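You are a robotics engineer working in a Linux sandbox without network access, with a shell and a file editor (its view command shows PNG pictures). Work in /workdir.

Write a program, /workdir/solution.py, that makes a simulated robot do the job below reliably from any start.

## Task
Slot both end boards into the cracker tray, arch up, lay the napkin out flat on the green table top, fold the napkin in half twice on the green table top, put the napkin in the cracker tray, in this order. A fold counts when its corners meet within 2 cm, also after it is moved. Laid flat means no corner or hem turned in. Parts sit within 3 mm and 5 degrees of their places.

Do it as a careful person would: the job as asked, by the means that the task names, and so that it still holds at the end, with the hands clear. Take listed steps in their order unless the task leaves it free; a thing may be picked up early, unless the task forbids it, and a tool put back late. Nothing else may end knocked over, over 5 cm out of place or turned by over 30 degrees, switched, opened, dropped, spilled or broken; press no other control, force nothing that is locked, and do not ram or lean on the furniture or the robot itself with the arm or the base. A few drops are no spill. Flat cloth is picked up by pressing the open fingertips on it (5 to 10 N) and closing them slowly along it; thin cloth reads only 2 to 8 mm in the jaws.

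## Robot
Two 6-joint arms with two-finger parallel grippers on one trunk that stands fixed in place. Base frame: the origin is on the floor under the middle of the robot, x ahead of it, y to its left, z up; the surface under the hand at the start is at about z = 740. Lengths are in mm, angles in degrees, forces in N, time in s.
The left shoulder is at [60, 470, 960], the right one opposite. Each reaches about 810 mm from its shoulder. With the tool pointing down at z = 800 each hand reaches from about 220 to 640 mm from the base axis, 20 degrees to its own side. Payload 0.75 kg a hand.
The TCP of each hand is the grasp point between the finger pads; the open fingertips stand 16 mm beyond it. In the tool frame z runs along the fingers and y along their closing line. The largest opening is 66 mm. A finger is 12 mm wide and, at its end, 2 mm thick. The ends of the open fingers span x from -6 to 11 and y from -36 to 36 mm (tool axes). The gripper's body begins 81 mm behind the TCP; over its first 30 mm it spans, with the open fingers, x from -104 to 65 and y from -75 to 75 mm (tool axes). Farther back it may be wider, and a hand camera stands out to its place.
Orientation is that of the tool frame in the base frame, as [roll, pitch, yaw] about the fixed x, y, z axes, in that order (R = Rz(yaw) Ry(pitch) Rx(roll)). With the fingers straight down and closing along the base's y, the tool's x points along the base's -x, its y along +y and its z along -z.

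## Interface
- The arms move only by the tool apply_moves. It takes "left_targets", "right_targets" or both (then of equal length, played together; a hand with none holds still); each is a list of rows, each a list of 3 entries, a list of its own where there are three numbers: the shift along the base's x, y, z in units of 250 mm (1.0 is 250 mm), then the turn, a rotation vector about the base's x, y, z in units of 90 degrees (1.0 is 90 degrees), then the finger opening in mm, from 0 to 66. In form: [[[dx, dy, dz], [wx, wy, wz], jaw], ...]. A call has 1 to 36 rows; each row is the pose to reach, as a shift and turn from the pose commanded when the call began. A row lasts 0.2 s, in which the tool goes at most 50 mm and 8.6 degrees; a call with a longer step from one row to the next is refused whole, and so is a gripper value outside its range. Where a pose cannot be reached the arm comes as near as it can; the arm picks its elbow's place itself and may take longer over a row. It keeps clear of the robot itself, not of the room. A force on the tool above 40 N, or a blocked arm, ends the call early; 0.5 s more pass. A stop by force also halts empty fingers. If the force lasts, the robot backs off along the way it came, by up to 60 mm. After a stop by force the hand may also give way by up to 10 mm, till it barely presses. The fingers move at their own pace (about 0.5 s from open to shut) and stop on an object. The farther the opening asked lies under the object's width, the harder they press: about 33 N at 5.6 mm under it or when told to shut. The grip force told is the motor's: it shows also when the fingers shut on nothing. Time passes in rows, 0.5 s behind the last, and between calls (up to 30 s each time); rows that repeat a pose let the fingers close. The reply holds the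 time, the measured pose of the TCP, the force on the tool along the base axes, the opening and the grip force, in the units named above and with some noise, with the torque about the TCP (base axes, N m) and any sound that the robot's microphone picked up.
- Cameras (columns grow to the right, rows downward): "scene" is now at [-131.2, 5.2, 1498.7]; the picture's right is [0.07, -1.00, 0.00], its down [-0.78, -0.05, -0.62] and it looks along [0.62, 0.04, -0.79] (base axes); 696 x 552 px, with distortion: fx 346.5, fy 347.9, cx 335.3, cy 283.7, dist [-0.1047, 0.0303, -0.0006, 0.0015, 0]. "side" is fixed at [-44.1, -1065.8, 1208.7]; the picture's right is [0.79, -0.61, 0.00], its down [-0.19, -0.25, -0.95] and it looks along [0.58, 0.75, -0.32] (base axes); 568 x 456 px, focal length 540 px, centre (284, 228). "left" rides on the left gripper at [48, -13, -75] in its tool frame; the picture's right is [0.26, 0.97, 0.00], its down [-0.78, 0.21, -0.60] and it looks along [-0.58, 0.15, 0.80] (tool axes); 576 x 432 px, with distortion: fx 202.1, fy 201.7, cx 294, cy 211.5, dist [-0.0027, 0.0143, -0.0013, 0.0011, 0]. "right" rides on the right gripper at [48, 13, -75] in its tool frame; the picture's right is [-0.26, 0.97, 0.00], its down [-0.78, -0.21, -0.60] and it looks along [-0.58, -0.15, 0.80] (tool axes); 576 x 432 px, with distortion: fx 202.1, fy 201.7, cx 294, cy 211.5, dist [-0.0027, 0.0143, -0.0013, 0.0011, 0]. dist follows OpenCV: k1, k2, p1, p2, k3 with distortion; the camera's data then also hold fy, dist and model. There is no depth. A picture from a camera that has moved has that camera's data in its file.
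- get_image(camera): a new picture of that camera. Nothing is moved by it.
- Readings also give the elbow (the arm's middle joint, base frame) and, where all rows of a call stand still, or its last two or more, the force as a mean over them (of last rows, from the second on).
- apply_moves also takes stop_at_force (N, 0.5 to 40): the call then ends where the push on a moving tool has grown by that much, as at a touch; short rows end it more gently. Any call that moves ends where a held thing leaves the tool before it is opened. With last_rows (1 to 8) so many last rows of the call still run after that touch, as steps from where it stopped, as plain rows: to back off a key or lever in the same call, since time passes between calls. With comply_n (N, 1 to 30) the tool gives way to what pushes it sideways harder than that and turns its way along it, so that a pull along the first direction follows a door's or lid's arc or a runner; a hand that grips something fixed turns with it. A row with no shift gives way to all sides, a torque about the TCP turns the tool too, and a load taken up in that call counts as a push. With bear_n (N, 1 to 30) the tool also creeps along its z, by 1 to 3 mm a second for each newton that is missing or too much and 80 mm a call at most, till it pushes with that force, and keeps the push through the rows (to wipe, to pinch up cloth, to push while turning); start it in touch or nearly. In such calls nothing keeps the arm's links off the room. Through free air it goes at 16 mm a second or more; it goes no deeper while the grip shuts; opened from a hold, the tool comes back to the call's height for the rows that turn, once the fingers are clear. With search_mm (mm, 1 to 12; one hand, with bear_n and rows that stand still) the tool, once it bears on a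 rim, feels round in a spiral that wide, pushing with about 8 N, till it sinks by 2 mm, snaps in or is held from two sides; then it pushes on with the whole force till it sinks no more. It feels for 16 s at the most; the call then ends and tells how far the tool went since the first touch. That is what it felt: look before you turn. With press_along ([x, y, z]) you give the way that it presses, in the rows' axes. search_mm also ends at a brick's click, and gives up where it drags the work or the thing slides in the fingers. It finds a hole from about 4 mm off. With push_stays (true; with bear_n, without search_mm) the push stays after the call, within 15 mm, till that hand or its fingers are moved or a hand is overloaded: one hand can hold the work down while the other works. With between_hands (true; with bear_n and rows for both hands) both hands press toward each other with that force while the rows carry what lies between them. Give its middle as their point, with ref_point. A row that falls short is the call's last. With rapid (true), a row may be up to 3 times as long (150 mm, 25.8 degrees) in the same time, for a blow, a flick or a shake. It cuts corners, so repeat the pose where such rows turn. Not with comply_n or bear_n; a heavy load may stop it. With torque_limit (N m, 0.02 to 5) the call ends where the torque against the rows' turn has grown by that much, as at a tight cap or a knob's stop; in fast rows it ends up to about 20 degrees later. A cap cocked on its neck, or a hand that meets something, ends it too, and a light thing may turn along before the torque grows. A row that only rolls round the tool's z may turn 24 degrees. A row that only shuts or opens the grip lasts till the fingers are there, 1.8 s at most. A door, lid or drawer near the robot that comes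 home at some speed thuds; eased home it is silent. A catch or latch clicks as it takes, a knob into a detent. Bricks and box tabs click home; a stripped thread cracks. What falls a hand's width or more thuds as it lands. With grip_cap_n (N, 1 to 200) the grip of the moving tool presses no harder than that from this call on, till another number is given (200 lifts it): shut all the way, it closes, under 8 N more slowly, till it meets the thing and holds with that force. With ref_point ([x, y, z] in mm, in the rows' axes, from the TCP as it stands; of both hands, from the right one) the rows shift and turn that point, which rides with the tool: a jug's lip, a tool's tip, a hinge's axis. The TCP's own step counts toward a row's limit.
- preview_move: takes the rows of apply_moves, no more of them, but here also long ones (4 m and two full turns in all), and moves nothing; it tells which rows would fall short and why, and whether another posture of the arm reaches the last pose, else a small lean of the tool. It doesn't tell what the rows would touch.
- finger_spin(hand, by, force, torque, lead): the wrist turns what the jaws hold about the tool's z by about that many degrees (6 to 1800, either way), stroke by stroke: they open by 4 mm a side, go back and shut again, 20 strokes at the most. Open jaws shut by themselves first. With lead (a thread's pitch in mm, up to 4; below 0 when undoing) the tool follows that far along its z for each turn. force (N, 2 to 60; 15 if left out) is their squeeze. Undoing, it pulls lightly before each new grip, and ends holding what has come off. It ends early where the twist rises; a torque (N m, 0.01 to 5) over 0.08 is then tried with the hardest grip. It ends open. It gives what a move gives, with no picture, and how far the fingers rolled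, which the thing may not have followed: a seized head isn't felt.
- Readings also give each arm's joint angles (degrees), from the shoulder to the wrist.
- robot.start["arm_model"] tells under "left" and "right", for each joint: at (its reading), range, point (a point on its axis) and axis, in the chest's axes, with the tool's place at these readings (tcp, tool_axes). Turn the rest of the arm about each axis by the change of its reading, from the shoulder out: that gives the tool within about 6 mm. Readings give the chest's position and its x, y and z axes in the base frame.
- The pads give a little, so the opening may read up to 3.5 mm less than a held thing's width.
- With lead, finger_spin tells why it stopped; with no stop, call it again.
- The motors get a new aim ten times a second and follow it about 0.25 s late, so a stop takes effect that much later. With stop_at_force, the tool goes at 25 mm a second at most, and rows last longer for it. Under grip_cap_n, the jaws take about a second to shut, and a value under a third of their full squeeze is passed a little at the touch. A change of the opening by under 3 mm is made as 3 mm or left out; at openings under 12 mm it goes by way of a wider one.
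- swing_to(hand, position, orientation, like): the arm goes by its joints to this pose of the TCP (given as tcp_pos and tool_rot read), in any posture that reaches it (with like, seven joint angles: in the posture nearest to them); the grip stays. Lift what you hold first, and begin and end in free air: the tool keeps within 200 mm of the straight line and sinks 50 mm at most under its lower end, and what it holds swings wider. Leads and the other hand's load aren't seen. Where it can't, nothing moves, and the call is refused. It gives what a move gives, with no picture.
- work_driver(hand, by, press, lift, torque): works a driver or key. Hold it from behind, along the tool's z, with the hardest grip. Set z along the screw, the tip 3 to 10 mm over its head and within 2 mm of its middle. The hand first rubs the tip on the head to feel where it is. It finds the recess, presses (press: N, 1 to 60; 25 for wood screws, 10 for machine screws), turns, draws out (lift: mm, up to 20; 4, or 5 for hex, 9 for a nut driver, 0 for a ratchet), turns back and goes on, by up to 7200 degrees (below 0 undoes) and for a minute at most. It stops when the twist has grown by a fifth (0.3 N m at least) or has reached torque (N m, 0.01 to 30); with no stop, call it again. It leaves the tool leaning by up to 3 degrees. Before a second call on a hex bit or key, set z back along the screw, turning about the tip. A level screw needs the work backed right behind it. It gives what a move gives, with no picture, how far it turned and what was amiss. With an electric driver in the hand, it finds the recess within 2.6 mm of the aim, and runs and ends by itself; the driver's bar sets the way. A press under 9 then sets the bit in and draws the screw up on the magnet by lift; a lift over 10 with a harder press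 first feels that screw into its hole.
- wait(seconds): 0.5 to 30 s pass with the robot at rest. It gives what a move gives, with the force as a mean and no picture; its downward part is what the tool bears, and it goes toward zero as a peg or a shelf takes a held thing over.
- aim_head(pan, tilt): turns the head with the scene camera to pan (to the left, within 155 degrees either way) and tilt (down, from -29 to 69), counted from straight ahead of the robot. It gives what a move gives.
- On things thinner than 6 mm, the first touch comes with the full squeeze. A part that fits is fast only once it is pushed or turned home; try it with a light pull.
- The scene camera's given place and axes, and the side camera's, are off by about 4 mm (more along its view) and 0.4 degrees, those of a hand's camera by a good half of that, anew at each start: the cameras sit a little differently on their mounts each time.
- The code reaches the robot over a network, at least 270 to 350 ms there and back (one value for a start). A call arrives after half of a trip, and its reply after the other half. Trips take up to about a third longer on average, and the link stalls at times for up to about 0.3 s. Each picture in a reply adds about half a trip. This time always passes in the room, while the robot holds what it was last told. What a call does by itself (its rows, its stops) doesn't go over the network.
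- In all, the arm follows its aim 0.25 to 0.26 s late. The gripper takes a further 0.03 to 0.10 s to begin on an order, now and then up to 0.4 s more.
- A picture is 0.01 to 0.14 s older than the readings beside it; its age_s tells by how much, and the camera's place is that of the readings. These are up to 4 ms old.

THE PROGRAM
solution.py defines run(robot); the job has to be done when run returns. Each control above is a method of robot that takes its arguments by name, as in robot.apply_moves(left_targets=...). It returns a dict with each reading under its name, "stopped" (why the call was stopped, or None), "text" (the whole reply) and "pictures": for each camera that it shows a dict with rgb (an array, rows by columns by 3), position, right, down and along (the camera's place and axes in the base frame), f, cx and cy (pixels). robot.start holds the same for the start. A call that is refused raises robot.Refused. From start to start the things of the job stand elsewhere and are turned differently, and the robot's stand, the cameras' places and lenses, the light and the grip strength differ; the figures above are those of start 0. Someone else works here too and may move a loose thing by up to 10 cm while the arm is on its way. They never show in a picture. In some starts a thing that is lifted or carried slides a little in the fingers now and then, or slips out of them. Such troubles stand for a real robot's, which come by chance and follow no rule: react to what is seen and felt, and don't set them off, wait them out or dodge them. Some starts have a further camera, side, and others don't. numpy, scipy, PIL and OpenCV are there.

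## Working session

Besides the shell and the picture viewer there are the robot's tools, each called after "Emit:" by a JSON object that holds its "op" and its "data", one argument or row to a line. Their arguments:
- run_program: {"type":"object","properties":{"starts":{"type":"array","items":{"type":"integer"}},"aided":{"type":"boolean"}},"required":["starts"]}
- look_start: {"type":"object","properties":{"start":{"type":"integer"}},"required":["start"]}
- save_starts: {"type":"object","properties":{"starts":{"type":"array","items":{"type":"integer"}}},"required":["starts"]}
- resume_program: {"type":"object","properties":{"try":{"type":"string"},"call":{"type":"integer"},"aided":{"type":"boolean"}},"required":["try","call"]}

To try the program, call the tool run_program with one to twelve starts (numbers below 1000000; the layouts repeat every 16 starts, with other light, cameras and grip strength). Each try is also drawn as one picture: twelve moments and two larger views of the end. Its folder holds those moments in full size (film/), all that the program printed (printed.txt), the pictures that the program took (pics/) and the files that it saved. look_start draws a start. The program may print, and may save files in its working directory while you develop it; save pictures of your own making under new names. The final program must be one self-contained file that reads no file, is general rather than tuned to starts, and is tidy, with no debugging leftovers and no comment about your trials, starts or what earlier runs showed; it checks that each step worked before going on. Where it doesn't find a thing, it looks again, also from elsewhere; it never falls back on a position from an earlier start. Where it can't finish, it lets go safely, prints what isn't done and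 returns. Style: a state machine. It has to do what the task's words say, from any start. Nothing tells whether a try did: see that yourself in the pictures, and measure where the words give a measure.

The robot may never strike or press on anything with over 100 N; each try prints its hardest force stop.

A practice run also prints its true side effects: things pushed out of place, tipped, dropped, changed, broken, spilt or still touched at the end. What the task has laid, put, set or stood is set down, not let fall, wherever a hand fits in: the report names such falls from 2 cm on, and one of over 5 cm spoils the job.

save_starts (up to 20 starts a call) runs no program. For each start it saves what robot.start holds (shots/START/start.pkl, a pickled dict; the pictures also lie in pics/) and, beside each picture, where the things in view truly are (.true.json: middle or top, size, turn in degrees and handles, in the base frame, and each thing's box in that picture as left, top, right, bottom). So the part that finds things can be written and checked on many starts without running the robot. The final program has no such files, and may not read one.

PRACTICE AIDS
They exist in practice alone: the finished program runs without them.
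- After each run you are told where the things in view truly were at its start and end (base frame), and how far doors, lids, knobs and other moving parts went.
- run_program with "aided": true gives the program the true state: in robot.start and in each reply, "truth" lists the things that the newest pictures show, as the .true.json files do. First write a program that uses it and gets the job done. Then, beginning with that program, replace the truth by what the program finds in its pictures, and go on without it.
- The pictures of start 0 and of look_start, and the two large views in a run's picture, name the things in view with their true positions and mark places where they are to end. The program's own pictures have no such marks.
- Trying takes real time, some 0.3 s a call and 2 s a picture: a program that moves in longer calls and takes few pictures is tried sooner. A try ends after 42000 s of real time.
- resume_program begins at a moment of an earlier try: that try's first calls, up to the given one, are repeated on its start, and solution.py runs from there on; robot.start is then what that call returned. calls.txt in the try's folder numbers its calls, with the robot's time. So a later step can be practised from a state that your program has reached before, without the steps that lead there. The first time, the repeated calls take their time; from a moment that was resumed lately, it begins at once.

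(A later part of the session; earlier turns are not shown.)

```bash
cd /workdir; wc -l src/*.py dev/*.py | tail -80
```

```text
     3 dev/e23.py
     3 dev/e24.py
    12 dev/e25.py
    11 dev/e26.py
    60 dev/e27.py
    56 dev/e28.py
    61 dev/e29.py
    23 dev/e3.py
    66 dev/e30.py
    50 dev/e31.py
    53 dev/e32.py
    55 dev/e33.py
    31 dev/e34.py
    39 dev/e35.py
    12 dev/e4.py
    10 dev/e5.py
    10 dev/e6.py
    22 dev/e7.py
    13 dev/e8.py
    11 dev/e9.py
    49 dev/harness.py
     7 dev/hc.py
   121 dev/lab.py
    13 dev/lg.py
     9 dev/m.py
     7 dev/m2.py
    18 dev/models0.py
    31 dev/mv.py
     6 dev/p.py
    29 dev/t1.py
     8 dev/t10.py
    15 dev/t11.py
    16 dev/t12.py
    13 dev/t13.py
     9 dev/t14.py
    15 dev/t15.py
    13 dev/t16.py
    14 dev/t17.py
     8 dev/t18.py
    15 dev/t19.py
    16 dev/t2.py
    12 dev/t20.py
     9 dev/t21.py
    11 dev/t22.py
    40 dev/t23.py
     7 dev/t24.py
    10 dev/t25.py
     9 dev/t26.py
     6 dev/t27.py
     4 dev/t28.py
     9 dev/t29.py
    14 dev/t3.py
    14 dev/t30.py
     8 dev/t31.py
     8 dev/t32.py
    19 dev/t33.py
    16 dev/t34.py
    13 dev/t35.py
    16 dev/t36.py
    19 dev/t37.py
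    15 dev/t38.py
     8 dev/t39.py
    21 dev/t4.py
    15 dev/t40.py
    24 dev/t41.py
    30 dev/t42.py
    23 dev/t43.py
    16 dev/t44.py
    15 dev/t45.py
    17 dev/t5.py
    41 dev/t6.py
    35 dev/t7.py
    44 dev/t8.py
    12 dev/t9.py
    70 dev/trace.py
     6 dev/tx.py
    20 dev/u.py
    54 dev/v.py
    15 dev/zz.py
  4337 total
```

```bash
cd /workdir; cat src/a_geom.py src/b_fit.py src/c_robot.py
```

```text
"""Assembles the cracker tray, lays the napkin flat, folds it twice and puts it in the tray."""
import itertools
import math

import cv2
import numpy as np
from scipy import ndimage, optimize, spatial
from scipy.spatial.transform import Rotation

# ---------------------------------------------------------------- geometry (mm, degrees)

TABLE_Z = 740.0
UP = np.array([0.0, 0.0, 1.0])


def unit(v):
    v = np.asarray(v, float)
    return v / max(np.linalg.norm(v), 1e-9)


def heading(angle):
    """Level unit vector at this angle from the base's x."""
    return np.array([math.cos(math.radians(angle)), math.sin(math.radians(angle)), 0.0])


def bearing(v):
    return math.degrees(math.atan2(v[1], v[0]))


def wrap(angle, period=360.0):
    return (angle + period / 2) % period - period / 2


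def turn(vector):
    """Rotation matrix of a rotation vector."""
    return cv2.Rodrigues(np.radians(np.asarray(vector, float)))[0]


def turn_vector(matrix):
    return Rotation.from_matrix(matrix).as_rotvec(degrees=True)


def rot_x(angle):
    c, s = math.cos(math.radians(angle)), math.sin(math.radians(angle))
    return np.array([[1, 0, 0], [0, c, -s], [0, s, c]])


def rot_y(angle):
    c, s = math.cos(math.radians(angle)), math.sin(math.radians(angle))
    return np.array([[c, 0, s], [0, 1, 0], [-s, 0, c]])


def rot_z(angle):
    c, s = math.cos(math.radians(angle)), math.sin(math.radians(angle))
    return np.array([[c, -s, 0], [s, c, 0], [0, 0, 1]])


def pose(position=(0, 0, 0), rotation=None):
    out = np.eye(4)
    out[:3, 3] = position
    if rotation is not None:
        out[:3, :3] = rotation
    return out


def inverse(T):
    return pose(-T[:3, :3].T @ T[:3, 3], T[:3, :3].T)


def apply(T, points):
    return np.asarray(points, float) @ T[:3, :3].T + T[:3, 3]


def shifted(T, shift):
    return pose(T[:3, 3] + shift, T[:3, :3])


def blend(A, B, part):
    """The pose this part of the way from A to B."""
    swing = turn_vector(B[:3, :3] @ A[:3, :3].T)
    return pose(A[:3, 3] + part * (B[:3, 3] - A[:3, 3]), turn(part * swing) @ A[:3, :3])


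def apart(A, B):
    """Distance and angle between two poses."""
    return np.linalg.norm(A[:3, 3] - B[:3, 3]), np.linalg.norm(turn_vector(A[:3, :3] @ B[:3, :3].T))


def yaw_of(T):
    return bearing(T[:3, 0])


# ---------------------------------------------------------------- arm kinematics

SHOULDER = {"left": np.array([60.0, 470.0, 960.0]), "right": np.array([60.0, -470.0, 960.0])}
UPPER_ARM = np.array([60.0, 0.0, 300.0])
FOREARM, WRIST_TO_TCP, TIP = 300.0, 199.7, 16.0
JOINT_LOW = np.array([-175.0, -104.0, 14.0, -175.0, -105.0, -175.0])
JOINT_HIGH = np.array([175.0, 70.0, 178.0, 175.0, 126.0, 175.0])


def forward(hand, q):
    upper = rot_z(q[0]) @ rot_y(q[1])
    fore = upper @ rot_y(q[2])
    tool = fore @ rot_z(q[3]) @ rot_y(q[4]) @ rot_z(q[5])
    return pose(SHOULDER[hand] + upper @ UPPER_ARM + FOREARM * fore[:, 2] + WRIST_TO_TCP * tool[:, 2], tool)


def joints_for(hand, T):
    """Joint angles (elbow up, wrist unflipped) for a tool pose, or None beyond the arm's length."""
    wrist = T[:3, 3] - WRIST_TO_TCP * T[:3, 2] - SHOULDER[hand]
    upper, crank = np.linalg.norm(UPPER_ARM), math.degrees(math.atan2(UPPER_ARM[0], UPPER_ARM[2]))
    cosine = (wrist @ wrist - upper ** 2 - FOREARM ** 2) / (2 * upper * FOREARM)
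    if abs(cosine) > 1:
        return None
    bend = math.acos(cosine)
    rise = math.atan2(math.hypot(wrist[0], wrist[1]), wrist[2]) - math.atan2(
        FOREARM * math.sin(bend), upper + FOREARM * cosine)
    q = [bearing(wrist), math.degrees(rise) - crank, math.degrees(bend) + crank]
    M = (rot_z(q[0]) @ rot_y(q[1] + q[2])).T @ T[:3, :3]
    return np.array(q + [bearing(M[:, 2]), math.degrees(math.acos(np.clip(M[2, 2], -1, 1))),
                         bearing([-M[2, 0], M[2, 1]])])


# ---------------------------------------------------------------- pictures and fitting of solid models

class Play:
    """An unknown small shift and turn, and how large (mm, degrees) it may be."""

    def __init__(self, shift=0.0, twist=0.0):
        self.spread = np.maximum(np.r_[np.broadcast_to(shift, 3), np.broadcast_to(twist, 3)], 1e-3)
        self.change, self.error = np.zeros(6), self.spread

    @property
    def matrix(self):
        return pose(self.change[:3], turn(self.change[3:]))


class Frame:
    """A pose to be estimated: a guess in its parent's axes, and the play that it has."""

    def __init__(self, guess, play=None, parent=None):
        self.guess, self.play, self.parent = guess, play, parent

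    @property
    def local(self):
        return self.guess if self.play is None else self.guess @ self.play.matrix

    @property
    def world(self):
        return self.local if self.parent is None else self.parent.world @ self.local

    def chain(self):
        """This frame and its ancestors, as far as they have play."""
        return [self] * (self.play is not None) + ([] if self.parent is None else self.parent.chain())


class Shot:
    """One picture, its lens and the frame of its camera."""

    def __init__(self, picture, frame):
        self.frame = frame
        self.rgb = np.asarray(picture["rgb"], np.float32)
        self.focal = np.array([picture["f"], picture.get("fy", picture["f"])], float)
        self.centre = np.array([picture["cx"], picture["cy"]], float)
        self.dist = np.asarray(picture.get("dist", np.zeros(5)), float)
        self.hand = None
        self.hidden = np.zeros(self.rgb.shape[:2], np.uint8)
        self.smooth = cv2.GaussianBlur(self.rgb, (0, 0), 0.7)
        log = np.log(self.smooth + 4)
        red, yellow, light = log[..., 0] - log[..., 1], log[..., 1] - log[..., 2], self.smooth[..., 1]
        lit = light > 45
        green = lit & (red < np.percentile(red[lit], 2) + 0.07) if lit.any() else ~lit
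        self.table_rgb = np.median(self.smooth[green], axis=0)
        self.red = red - np.median(red[green])
        self.yellow = yellow - np.median(yellow[green])
        self.light = light / np.median(light[green])

    def lens(self, local):
        """Pixels of points given in the camera's axes."""
        x, y = (local[..., :2] / np.maximum(local[..., 2:], 1.0)).T
        k1, k2, p1, p2, _ = self.dist
        r = np.minimum(x * x + y * y, 3.5)
        k = 1 + k1 * r + k2 * r * r
        bent = [x * k + 2 * p1 * x * y + p2 * (r + 2 * x * x), y * k + 2 * p2 * x * y + p1 * (r + 2 * y * y)]
        return np.array(bent).T * self.focal + self.centre

    def pixels(self, points):
        return self.lens(apply(inverse(self.frame.world), points))

    def rays(self, pixels):
        K = np.array([[self.focal[0], 0, self.centre[0]], [0, self.focal[1], self.centre[1]], [0, 0, 1]])
        flat = cv2.undistortPoints(np.asarray(pixels, float).reshape(-1, 1, 2), K, self.dist)[:, 0]
        return np.c_[flat, np.ones(len(flat))] @ self.frame.world[:3, :3].T

    def on_level(self, pixels, z=TABLE_Z):
        eye, rays = self.frame.world[:3, 3], self.rays(pixels)
        return eye + rays * ((z - eye[2]) / np.minimum(rays[:, 2], -1e-3))[:, None]

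    def sample(self, image, pixels, outside=0):
        pixels = np.asarray(pixels, np.float32)
        return cv2.remap(image, pixels[..., 0], pixels[..., 1], cv2.INTER_LINEAR,
                         borderMode=cv2.BORDER_CONSTANT, borderValue=outside)

    def clear(self, pixels):
        """Which of these pixels lie in the picture and are not covered by the robot."""
        return self.sample(self.hidden, pixels, 255) == 0

    def hide(self, points, margin):
        """Marks the outline of a convex part of the robot as covered."""
        local = apply(inverse(self.frame.world), points)
        local[:, 2] = np.maximum(local[:, 2], 12.0)
        hull = cv2.convexHull(np.clip(self.lens(local), -3000, 3000).astype(np.int32))
        cv2.fillConvexPoly(self.hidden, hull, 255)
        cv2.polylines(self.hidden, [hull], True, 255, 2 * margin)

    def trim_hidden(self):
        """Frees the marked pixels that plainly do not show the robot's dark grey."""
        red = cv2.GaussianBlur(self.red, (0, 0), 1.0)
        grey = (self.hidden > 0) & ((np.abs(red - 0.16) < 0.115) | (self.light < 0.13))
        self.hidden &= 255 * grown(grown(grey, -2), 5).astype(np.uint8)


def grown(mask, cells):
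    """The mask grown, or shrunk, by this many cells."""
    disc = cv2.getStructuringElement(cv2.MORPH_ELLIPSE, (2 * round(abs(cells)) + 1,) * 2)
    return (cv2.dilate if cells > 0 else cv2.erode)(mask.astype(np.uint8), disc) > 0


def box(xs, ys, zs):
    return np.array([[x, y, z] for x in xs for y in ys for z in zs], float)


class Solid:
    """A union of convex parts, with points spread along its edges."""

    def __init__(self, parts, pitch=5.0, above=-np.inf):
        self.parts, self.planes, ends = parts, [], []
        for part in parts:
            hull = spatial.ConvexHull(part)
            self.planes.append(np.unique(hull.equations.round(6), axis=0))
            for i, others in enumerate(hull.neighbors):
                for j in others:
                    if j > i and hull.equations[i, :3] @ hull.equations[j, :3] < 0.995:
                        ends.append(part[np.intersect1d(hull.simplices[i], hull.simplices[j])])
        points, along = [], []
        for a, b in ends:
            length = np.linalg.norm(b - a)
            count = max(int(length / pitch), 2 if length > 7 else 1)
            points += [a + (b - a) * (k + 0.5) / count for k in range(count)]
            along += [unit(b - a)] * count
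        points, along = np.array(points), np.array(along)
        first = np.array([unit(np.cross(a, [0.31, 0.57, 0.76])) for a in along])
        filled = sum(self.distance(points + 0.2 * (math.cos(a) * first + math.sin(a) * np.cross(along, first))) < 0
                     for a in np.arange(48) * math.pi / 24 + 0.01) / 48
        ridge = (filled < 0.485) & (points[:, 2] > above)
        self.points, self.along = points[ridge], along[ridge]

    def distance(self, points):
        """How far, at least, each point lies outside the solid."""
        return np.min([(points @ p[:, :3].T + p[:, 3]).max(axis=1) for p in self.planes], axis=0)

    def depth(self, eye, rays):
        """For each ray the multiple of it at which it enters the solid (inf where it misses)."""
        nearest = np.full(len(rays), np.inf)
        for planes in self.planes:
            rate = rays @ planes[:, :3].T
            rate[np.abs(rate) < 1e-9] = 1e-9
            cross = -(planes[:, :3] @ eye + planes[:, 3]) / rate
            enter = np.where(rate < 0, cross, 0).max(axis=1)
            leave = np.where(rate > 0, cross, np.inf).min(axis=1)
            nearest = np.where(enter < leave, np.minimum(nearest, enter), nearest)
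        return nearest


class Body:
    """A solid at a frame."""

    def __init__(self, solid, frame):
        self.solid, self.frame = solid, frame

    def depth(self, eye, rays):
        back = inverse(self.frame.world)
        return self.solid.depth(apply(back, eye), rays @ back[:3, :3].T)

    def clearance(self, points):
        return self.solid.distance(apply(inverse(self.frame.world), points)).min()


class Edges:
    """The edge points of a body that one picture can show, and where the picture has them."""

    def __init__(self, shot, body, scene):
        self.shot, self.body = shot, body
        T, camera = body.frame.world, shot.frame.world
        points, eye = apply(T, body.solid.points), camera[:3, 3]
        along = body.solid.along @ T[:3, :3].T
        rays, at = points - eye, shot.pixels(points)
        tangent = shot.pixels(points + along) - at
        stretch = np.linalg.norm(tangent, axis=1)
        keep = (rays @ camera[:3, 2] > 15) & shot.clear(at[None])[0]
        keep &= stretch > 0.25 * shot.focal[0] / np.linalg.norm(rays, axis=1)
        keep &= np.min([b.depth(eye, rays) for b in scene], axis=0) > 1 - 0.6 / np.linalg.norm(rays, axis=1)
        self.local, self.at = body.solid.points[keep], at[keep]
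        self.tangent = tangent[keep] / stretch[keep, None]
        self.normal = self.tangent[:, ::-1] * [1, -1]
        self.density = np.minimum(stretch[keep] * 2.5, 1.0)
        self.scene, self.found, self.weight = scene, self.at, np.zeros(len(self.at))

    def profiles(self, image, steps):
        spots = self.at[:, None] + steps[None, :, None] * self.normal[:, None]
        values = sum(self.shot.sample(image, spots + k * self.tangent[:, None]) for k in (-1, 0, 1)) / 3
        return values, self.shot.clear(spots)

    def seek_outline(self, reach, likeness):
        """Finds where the outline leaves the body's colour."""
        eye = self.shot.frame.world[:3, 3]
        free = [np.isinf(np.min([b.depth(eye, self.shot.rays(self.at + side * 2.0 * self.normal))
                                 for b in self.scene], axis=0)) for side in (1, -1)]
        self.normal = self.normal * np.where(free[0], 1, -1)[:, None]
        steps = np.arange(-reach - 3, reach + 3.1)
        values, clear = self.profiles(likeness, steps)
        drop = ndimage.correlate1d(values, np.array([1, 1, 1, 0, -1, -1, -1]) / 3, axis=1)
        drop = np.where(ndimage.minimum_filter1d(clear, 7, axis=1), drop, 0)[:, 3:-3]
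        best = np.argmax(drop * (1 - 0.4 * (steps[3:-3] / reach) ** 2), axis=1)
        self.found = self.at + steps[3:-3][best, None] * self.normal
        self.weight = (free[0] != free[1]) * (drop[np.arange(len(best)), best] > 0.35) * self.density

    def seek_edge(self, reach):
        """Finds the nearest clear step in colour or brightness."""
        steps = np.arange(-reach - 1.0, reach + 1.01, 0.5)
        values, clear = self.profiles(self.shot.smooth, steps)
        step = (values[:, 2:] - values[:, :-2]) / (np.median(values[..., 1], axis=1)[:, None, None] + 30)
        size = np.sqrt(step.mean(axis=2) ** 2 + 4 * (step[..., 0] - step[..., 1]) ** 2)
        left, mid, right = size[:, :-2], size[:, 1:-1], size[:, 2:]
        peak = (mid > left) & (mid >= right) & ndimage.minimum_filter1d(clear, 5, axis=1)[:, 2:-2]
        offset = steps[2:-2] + 0.25 * (right - left) / np.maximum(2 * mid - left - right, 1e-6)
        score = np.where(peak, np.sqrt(mid) / (1 + (offset / (0.6 * reach)) ** 2), 0)
        rows, best = np.arange(len(score)), np.argmax(score, axis=1)
        self.found = self.at + np.where(peak, offset, 0)[rows, best, None] * self.normal
        self.weight = peak[rows, best] * np.clip((mid[rows, best] - 0.015) / 0.05, 0, 1) * self.density

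    def misses(self):
        at = self.shot.pixels(apply(self.body.frame.world, self.local))
        return np.sum((at - self.found) * self.normal, axis=1)

    def agreement(self, within=0.8):
        """The share of the edge points that the picture confirms."""
        hit = (self.weight > 0.3 * self.density) & (np.abs(self.misses()) < within)
        return float(np.sum(hit * self.density) / max(np.sum(self.density), 12.0))

    def slopes(self, plays):
        """How the misses change with the plays."""
< truncated lines 354-362 >
...ame.play.change[3:]).T
                J[:, k + 3:k + 6] += sign * np.radians(np.cross(points - T[:3, 3], pull) @ T[:3, :3])
        return J


def adjust(measures, scale):
    """Takes up the plays so that the measures' misses (of about this size in pixels) get least."""
    plays = list(dict.fromkeys(f.play for m in measures for f in m.shot.frame.chain() + m.body.frame.chain()))
    if not plays:
        return
    prior = 1 / np.concatenate([p.spread for p in plays]) ** 2
    for _ in range(4):
        H, g = np.diag(prior), prior * np.concatenate([p.change for p in plays])
        for measure in measures:
            miss, J = measure.misses(), measure.slopes(plays)
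            weight = measure.weight / (1 + (miss / scale) ** 2) ** 2 / (1.5 * scale) ** 2
            H, g = H + J.T @ (J * weight[:, None]), g + J.T @ (weight * miss)
        doubt = np.linalg.inv(H)
        for play, step, error in zip(plays, (doubt @ g).reshape(-1, 6), np.sqrt(np.diag(doubt)).reshape(-1, 6)):
            play.change, play.error = play.change - step, error


def wood_likeness(shot):
    return np.clip((shot.red - 0.10) / 0.18, 0, 1)


def board_likeness(shot):
    return wood_likeness(shot) * np.clip((0.8 - shot.light) / 0.25, 0, 1)


def finger_likeness(shot):
    return np.clip((0.62 - shot.light) / 0.25, 0, 1)


def fit(shots, bodies, others=(), outline=(), edge=(3, 2, 1.5), likeness=wood_likeness):
    """Fits the bodies to the pictures: first by their outlines, then by all edges, within these reaches."""
    scene, measures = list(bodies) + list(others), []
    for coarse, reach in [(True, r) for r in outline] + [(False, r) for r in edge]:
        measures = [m for m in (Edges(s, b, scene) for s in shots for b in bodies) if len(m.at)]
        for measure in measures:
            if coarse:
                measure.seek_outline(reach, likeness(measure.shot))
            else:
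                measure.seek_edge(reach)
        adjust(measures, reach * (0.6 if coarse else 0.4))
    found = {(m.shot, m.body): m.agreement() for m in measures}
    return np.array([[found.get((s, b), 0.0) for b in bodies] for s in shots])


# ---------------------------------------------------------------- the robot

class Setback(Exception):
    """A step did not work out; the state machine looks again and decides what to do."""


JOINT_AXES = (2, 1, 1, 2, 1, 2)
JOINT_GIVE = np.array([0.046, 0.016, 0.021, 0.0, 0.0, 0.0])
PAD_X = 4.2
CAMERA_AT = np.array([48.0, 0.0, -75.0])
BLADE = np.vstack([box([-1.0, 9.4], [0.0, 0.8], [TIP]),
                   [[-17.2, 4.4, -30], [22.5, 4.4, -30], [-13.0, 20.0, -30], [17.4, 23.5, -30]]])
FINGER_COVER = [np.vstack([box([-1, 10], [0, 2], [TIP]), box([-25], [6, 12], [-54]),
                           box([22], [4, 24], [-32]), box([24], [4, 30], [-62])]),
                np.vstack([box([-25, 22], [6, 58], [-70, -40]), box([31], [8, 44], [-70, -46])])]
HAND_COVER = [box([-35, 65], [-78, 78], [-125, -68]), box([-110, 40], [-35, 35], [-215, -100])]


def command_for(q, side):
    """What the soft joints must be told so as to stand at q, on this side (-1 to 1) of their dead bands."""
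    upper = rot_y(q[1])
    fore = upper @ rot_y(q[2])
    levers = np.array([upper[0] @ UPPER_ARM, FOREARM * fore[0, 2],
                       WRIST_TO_TCP * (fore @ rot_z(q[3]) @ rot_y(q[4]))[0, 2]]) / FOREARM
    shoulder, elbow = levers @ [1.0, 0.7, 0.3], levers @ [0.0, 1.0, 0.45]
    return q - [0, shoulder, 0.68 * elbow, 0, 0, 0] + side * [0.25, 0.18 + 0.43 * abs(shoulder), 0.5, 0.15, 0.22, 0.2]


def finger_parts(parts, gap):
    return [(part + [0, gap / 2, 0]) * [1, side, 1] for side in (1, -1) for part in parts]


def tool_pose(point, yaw, lean=0.0, toward=None):
    """The tool with its x toward the bearing yaw and its fingers leaning toward another (or the same) bearing."""
    toward = yaw if toward is None else toward
    return pose(point, turn(-heading(toward + 90) * lean) @ rot_z(yaw + 180) @ rot_y(180))


def tool_yaw(T):
    """The yaw that tool_pose was given for this pose."""
    axis = np.cross(T[:3, 2], -UP)
    return yaw_of(turn(unit(axis) * math.degrees(math.acos(np.clip(-T[2, 2], -1, 1)))) @ T[:3, :3])


def viewing_pose(target, eye, yaw, slant=0.0):
    """The tool with its camera at eye and the target this many degrees off the fingers' line, toward the tool's -x."""
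    start = tool_pose((0, 0, 0), yaw, -slant, yaw + 180)[:3, :3]
    have, want = start @ rot_y(-slant)[:, 2], unit(np.asarray(target) - eye)
    rotation = turn(unit(np.cross(have, want)) * math.degrees(math.acos(np.clip(have @ want, -1, 1)))) @ start
    return pose(eye - rotation @ CAMERA_AT, rotation)


def camera_pose(picture):
    u, _, v = np.linalg.svd(np.column_stack([picture["right"], picture["down"], picture["along"]]))
    return pose(picture["position"], u @ v)


class Arm:
    """One arm: its readings, and what is known about the errors in them."""

    def __init__(self, name, reply):
        self.name, self.jaw, self.scooping = name, 66.0, False
        self.offsets, self.mount = np.zeros(6), np.eye(4)
        self.side, self.floor, self.pressing = np.zeros(6), 0.0, False
        self.read(reply)

    def read(self, reply):
        rotation = Rotation.from_euler("xyz", reply[self.name + "_tool_rot"], degrees=True).as_matrix()
        self.reading = pose(reply[self.name + "_tcp_pos"], rotation)
        self.gap, self.force = reply[self.name + "_finger_gap"], np.array(reply[self.name + "_force"], float)
        told = np.delete(reply[self.name + "_joint angles"], 2) * ([-1, 1, 1, -1, 1, -1] if self.name == "left" else 1)
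        exact = joints_for(self.name, self.reading)
        self.q = exact if exact is not None and np.abs(exact - told).max() < 1.5 else told

    @property
    def pose(self):
        return forward(self.name, self.q + self.offsets)

    @property
    def tip(self):
        return apply(self.pose, [PAD_X, 0, TIP])

    def joints(self, T):
        q = joints_for(self.name, T)
        if q is None:
            raise Setback(f"a pose is out of the {self.name} arm's reach")
        return q - self.offsets

    def commanded(self):
        """The pose that the arm has been told, which lies inside the table while it bears on that."""
        if not self.pressing:
            return forward(self.name, command_for(self.q, self.side))
        levers = np.array([forward(self.name, self.q + step)[:3, 3] - self.reading[:3, 3] for step in np.eye(6)])
        return forward(self.name, command_for(self.q, np.zeros(6)) - JOINT_GIVE * (levers @ self.force))

    def lead(self, rows):
        """The poses to command for rows of (joint angles, opening), each joint led through its dead band."""
        last, commands = self.q, []
        for q, jaw in rows:
            push = np.clip(np.abs(q - last) / 0.08 - 0.5, 0, 1)
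            self.side, last = self.side + push * (np.sign(q - last) - self.side), np.where(push > 0, q, last)
            commands.append((forward(self.name, command_for(q, self.side)), jaw))
        return commands

    def slack(self, T):
        """Degrees left to the nearest joint's end or the wrist's straight posture; below 0 out of reach."""
        q = joints_for(self.name, T)
        if q is None:
            return -90.0
        q = q - self.offsets
        return min(np.min(q - JOINT_LOW), np.min(JOINT_HIGH - q), q[4] - 8.0)

    def nearest(self, T):
        """This pose, leaning outward as much as it takes to bring it within reach."""
        axis = -heading(bearing(T[:3, 3] - SHOULDER[self.name]) + 90)
        leaning = (pose(T[:3, 3], turn(axis * lean) @ T[:3, :3]) for lean in (0, 4, 8, -8, 14, -14, 22, 32))
        return next((P for P in leaning if self.slack(P) > 1), T)

    def route(self, A, B):
        """Poses from A to B that turn about the vertical, the way that the wrist allows."""
        a, b = self.joints(A), self.joints(B)
        likely = (b - a) @ [1, 0, 0, -0.5, 0, -1]
        swing, poses = likely + wrap(tool_yaw(B) - tool_yaw(A) - likely), [A]
        for part in (0.2, 0.4, 0.6, 0.8):
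            T = blend(A @ pose(rotation=A[:3, :3].T @ rot_z(part * swing) @ A[:3, :3]),
                      B @ pose(rotation=B[:3, :3].T @ rot_z((part - 1) * swing) @ B[:3, :3]), part)
            inward, plain = heading(bearing(SHOULDER[self.name] - T[:3, 3])), a + part * (b - a)
            nearer = (shifted(T, inward * step) for step in (0, 15, 30, 60, 90))
            poses.append(next((P for P in nearer if self.slack(P) > 1 and np.abs(self.joints(P) - plain).max() < 60),
                              forward(self.name, plain + self.offsets)))
        return poses + [B]

    def covers(self):
        """Convex hulls round the arm's links, in the base frame."""
        q = self.q + self.offsets
        upper = pose(SHOULDER[self.name], rot_z(q[0]) @ rot_y(q[1]))
        fore = upper @ pose(UPPER_ARM, rot_y(q[2]))
        return ([apply(upper, box([-35, 35], [-55, 55], [-60, 330])),
                 apply(fore, box([-35, 35], [-50, 50], [-90, 130])), apply(fore, box([-38, 38], [-35, 35], [130, 330]))]
                + [apply(self.pose, part) for part in HAND_COVER + finger_parts(FINGER_COVER, self.gap)])


class Rig:
    """Moves the arms to true poses and takes pictures with calibrated cameras."""

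    def __init__(self, robot):
        self.robot = robot
        self.left, self.right = Arm("left", robot.start), Arm("right", robot.start)
        self.head_error, self.head_doubt = np.eye(4), (5.0, 0.4)

    def call(self, control, **arguments):
        try:
            reply = getattr(self.robot, control)(**arguments)
        except self.robot.Refused as refusal:
            raise Setback(f"{control} was refused: {refusal}") from None
        if "left_tcp_pos" in reply:
            self.left.read(reply)
            self.right.read(reply)
        return reply

    def look(self, arm=None, shift=1.0, twist=0.4):
        """A picture from an arm's camera, or from the scene camera."""
        name = "scene" if arm is None else arm.name
        picture = self.call("get_image", camera=name)["pictures"][name]
        if arm is None:
            shot = Shot(picture, Frame(camera_pose(picture) @ self.head_error, Play(*self.head_doubt)))
        else:
            hand = Frame(arm.pose, Play(shift, twist))
            shot = Shot(picture, Frame(inverse(arm.reading) @ camera_pose(picture) @ arm.mount, parent=hand))
            shot.hand = hand
            for part in finger_parts(FINGER_COVER, arm.gap):
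                shot.hide(apply(arm.pose, part), 3)
        for other in (self.left, self.right):
            for part in other.covers() if other is not arm else ():
                shot.hide(part, 2)
        shot.trim_hidden()
        return shot

    def play(self, tracks, **options):
        """Runs rows (joint angles, opening) per arm, with long steps parted and in as many calls as it takes."""
        pressing, commands = "bear_n" in options, {}
        for arm in tracks:
            arm.pressing &= not pressing
            commands[arm], arm.pressing = [(arm.commanded(), arm.jaw)], pressing
        for rows in zip(*[arm.lead(rows) for arm, rows in tracks.items()]):
            count = math.ceil(max(np.max(np.divide(apart(done[-1][0], T), [48.0, 8.3]), initial=0.1)
                                  for done, (T, _) in zip(commands.values(), rows)))
            for done, (T, jaw) in zip(commands.values(), rows):
                done += [(blend(done[-1][0], T, (k + 1) / count), jaw) for k in range(count)]
        for first in range(0, max(map(len, commands.values())) - 1, 36):
            parts = {arm: rows[first:first + 37] for arm, rows in commands.items()}
            reply = self.call("apply_moves", **options, **{arm.name + "_targets": [
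                [((T[:3, 3] - start[:3, 3]) / 250).tolist(), (turn_vector(T[:3, :3] @ start[:3, :3].T) / 90).tolist(), float(jaw)]
                for T, jaw in rows] for arm, ((start, _), *rows) in parts.items()})
            for arm, rows in parts.items():
                arm.jaw = rows[-1][1]
            if reply["stopped"] or any(apart(arm.reading, rows[-1][0])[0] > 70 for arm, rows in parts.items()):
                break
        return reply

    def move(self, paths, jaw=None, speed=170.0, hold=0, by_joints=False, **options):
        """Moves arms together along paths of true poses, at this many mm a second at most."""
        paths = {arm: [arm.pose] + (path if isinstance(path, list) else [path]) for arm, path in paths.items()}
        tracks = {arm: [] for arm in paths}
        for leg in range(1, len(next(iter(paths.values())))):
            curves = {arm: self.curve(arm, *path[leg - 1:leg + 1], by_joints) for arm, path in paths.items()}
            count = max(self.row_count(arm, curve, speed) for arm, curve in curves.items())
            for arm, curve in curves.items():
                opening = arm.jaw if jaw is None else jaw.get(arm, arm.jaw) if isinstance(jaw, dict) else jaw
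                tracks[arm] += [(curve((k + 1) / count), opening) for k in range(count)]
        return self.play({arm: rows + rows[-1:] * hold for arm, rows in tracks.items()}, **options)

    @staticmethod
    def curve(arm, A, B, by_joints):
        if by_joints:
            a, b = arm.joints(A), arm.joints(B)
            return lambda part: a + part * (b - a)
        return lambda part: arm.joints(blend(A, B, part))

    @staticmethod
    def row_count(arm, curve, speed):
        poses = [forward(arm.name, curve(part)) for part in np.linspace(0, 1, 7)]
        length, angle = 6 * np.max([apart(a, b) for a, b in zip(poses, poses[1:])], axis=0)
        return max(math.ceil(length / min(speed * 0.2, 36.0)), math.ceil(angle / 6.2), 1)

    def settle(self, goals, within=1.5, tries=2):
        """Corrects the arms until they stand this close to their goals."""
        for _ in range(tries):
            off = {arm: T for arm, T in goals.items() if np.dot(apart(arm.pose, T), [1.0, 1.5]) > within}
            if off:
                self.move(off, speed=80)

    def travel(self, goals, jaw=None, height=900.0):
        """Takes arms to poses by way of a safe height."""
        paths = {}
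        for arm, goal in goals.items():
            paths[arm] = arm.route(*(self.raised(arm, T, height) for T in (arm.pose, goal))) + [goal]
        reply = self.move(paths, jaw, by_joints=True)
        for arm, goal in goals.items():
            if reply["stopped"] or apart(arm.pose, goal)[0] > 30:
                raise Setback(f"the {arm.name} arm did not arrive")

    @staticmethod
    def raised(arm, T, height):
        for part in (1.0, 0.75, 0.5, 0.25):
            higher = shifted(T, UP * part * max(height - T[2, 3], 0))
            if arm.slack(higher) > 0:
                return higher
        return T

    def grip(self, arms, jaw, **options):
        """Opens or shuts the fingers where the hands stand."""
        return self.play({arm: [(arm.q, jaw)] * 2 for arm in arms}, **options)
```

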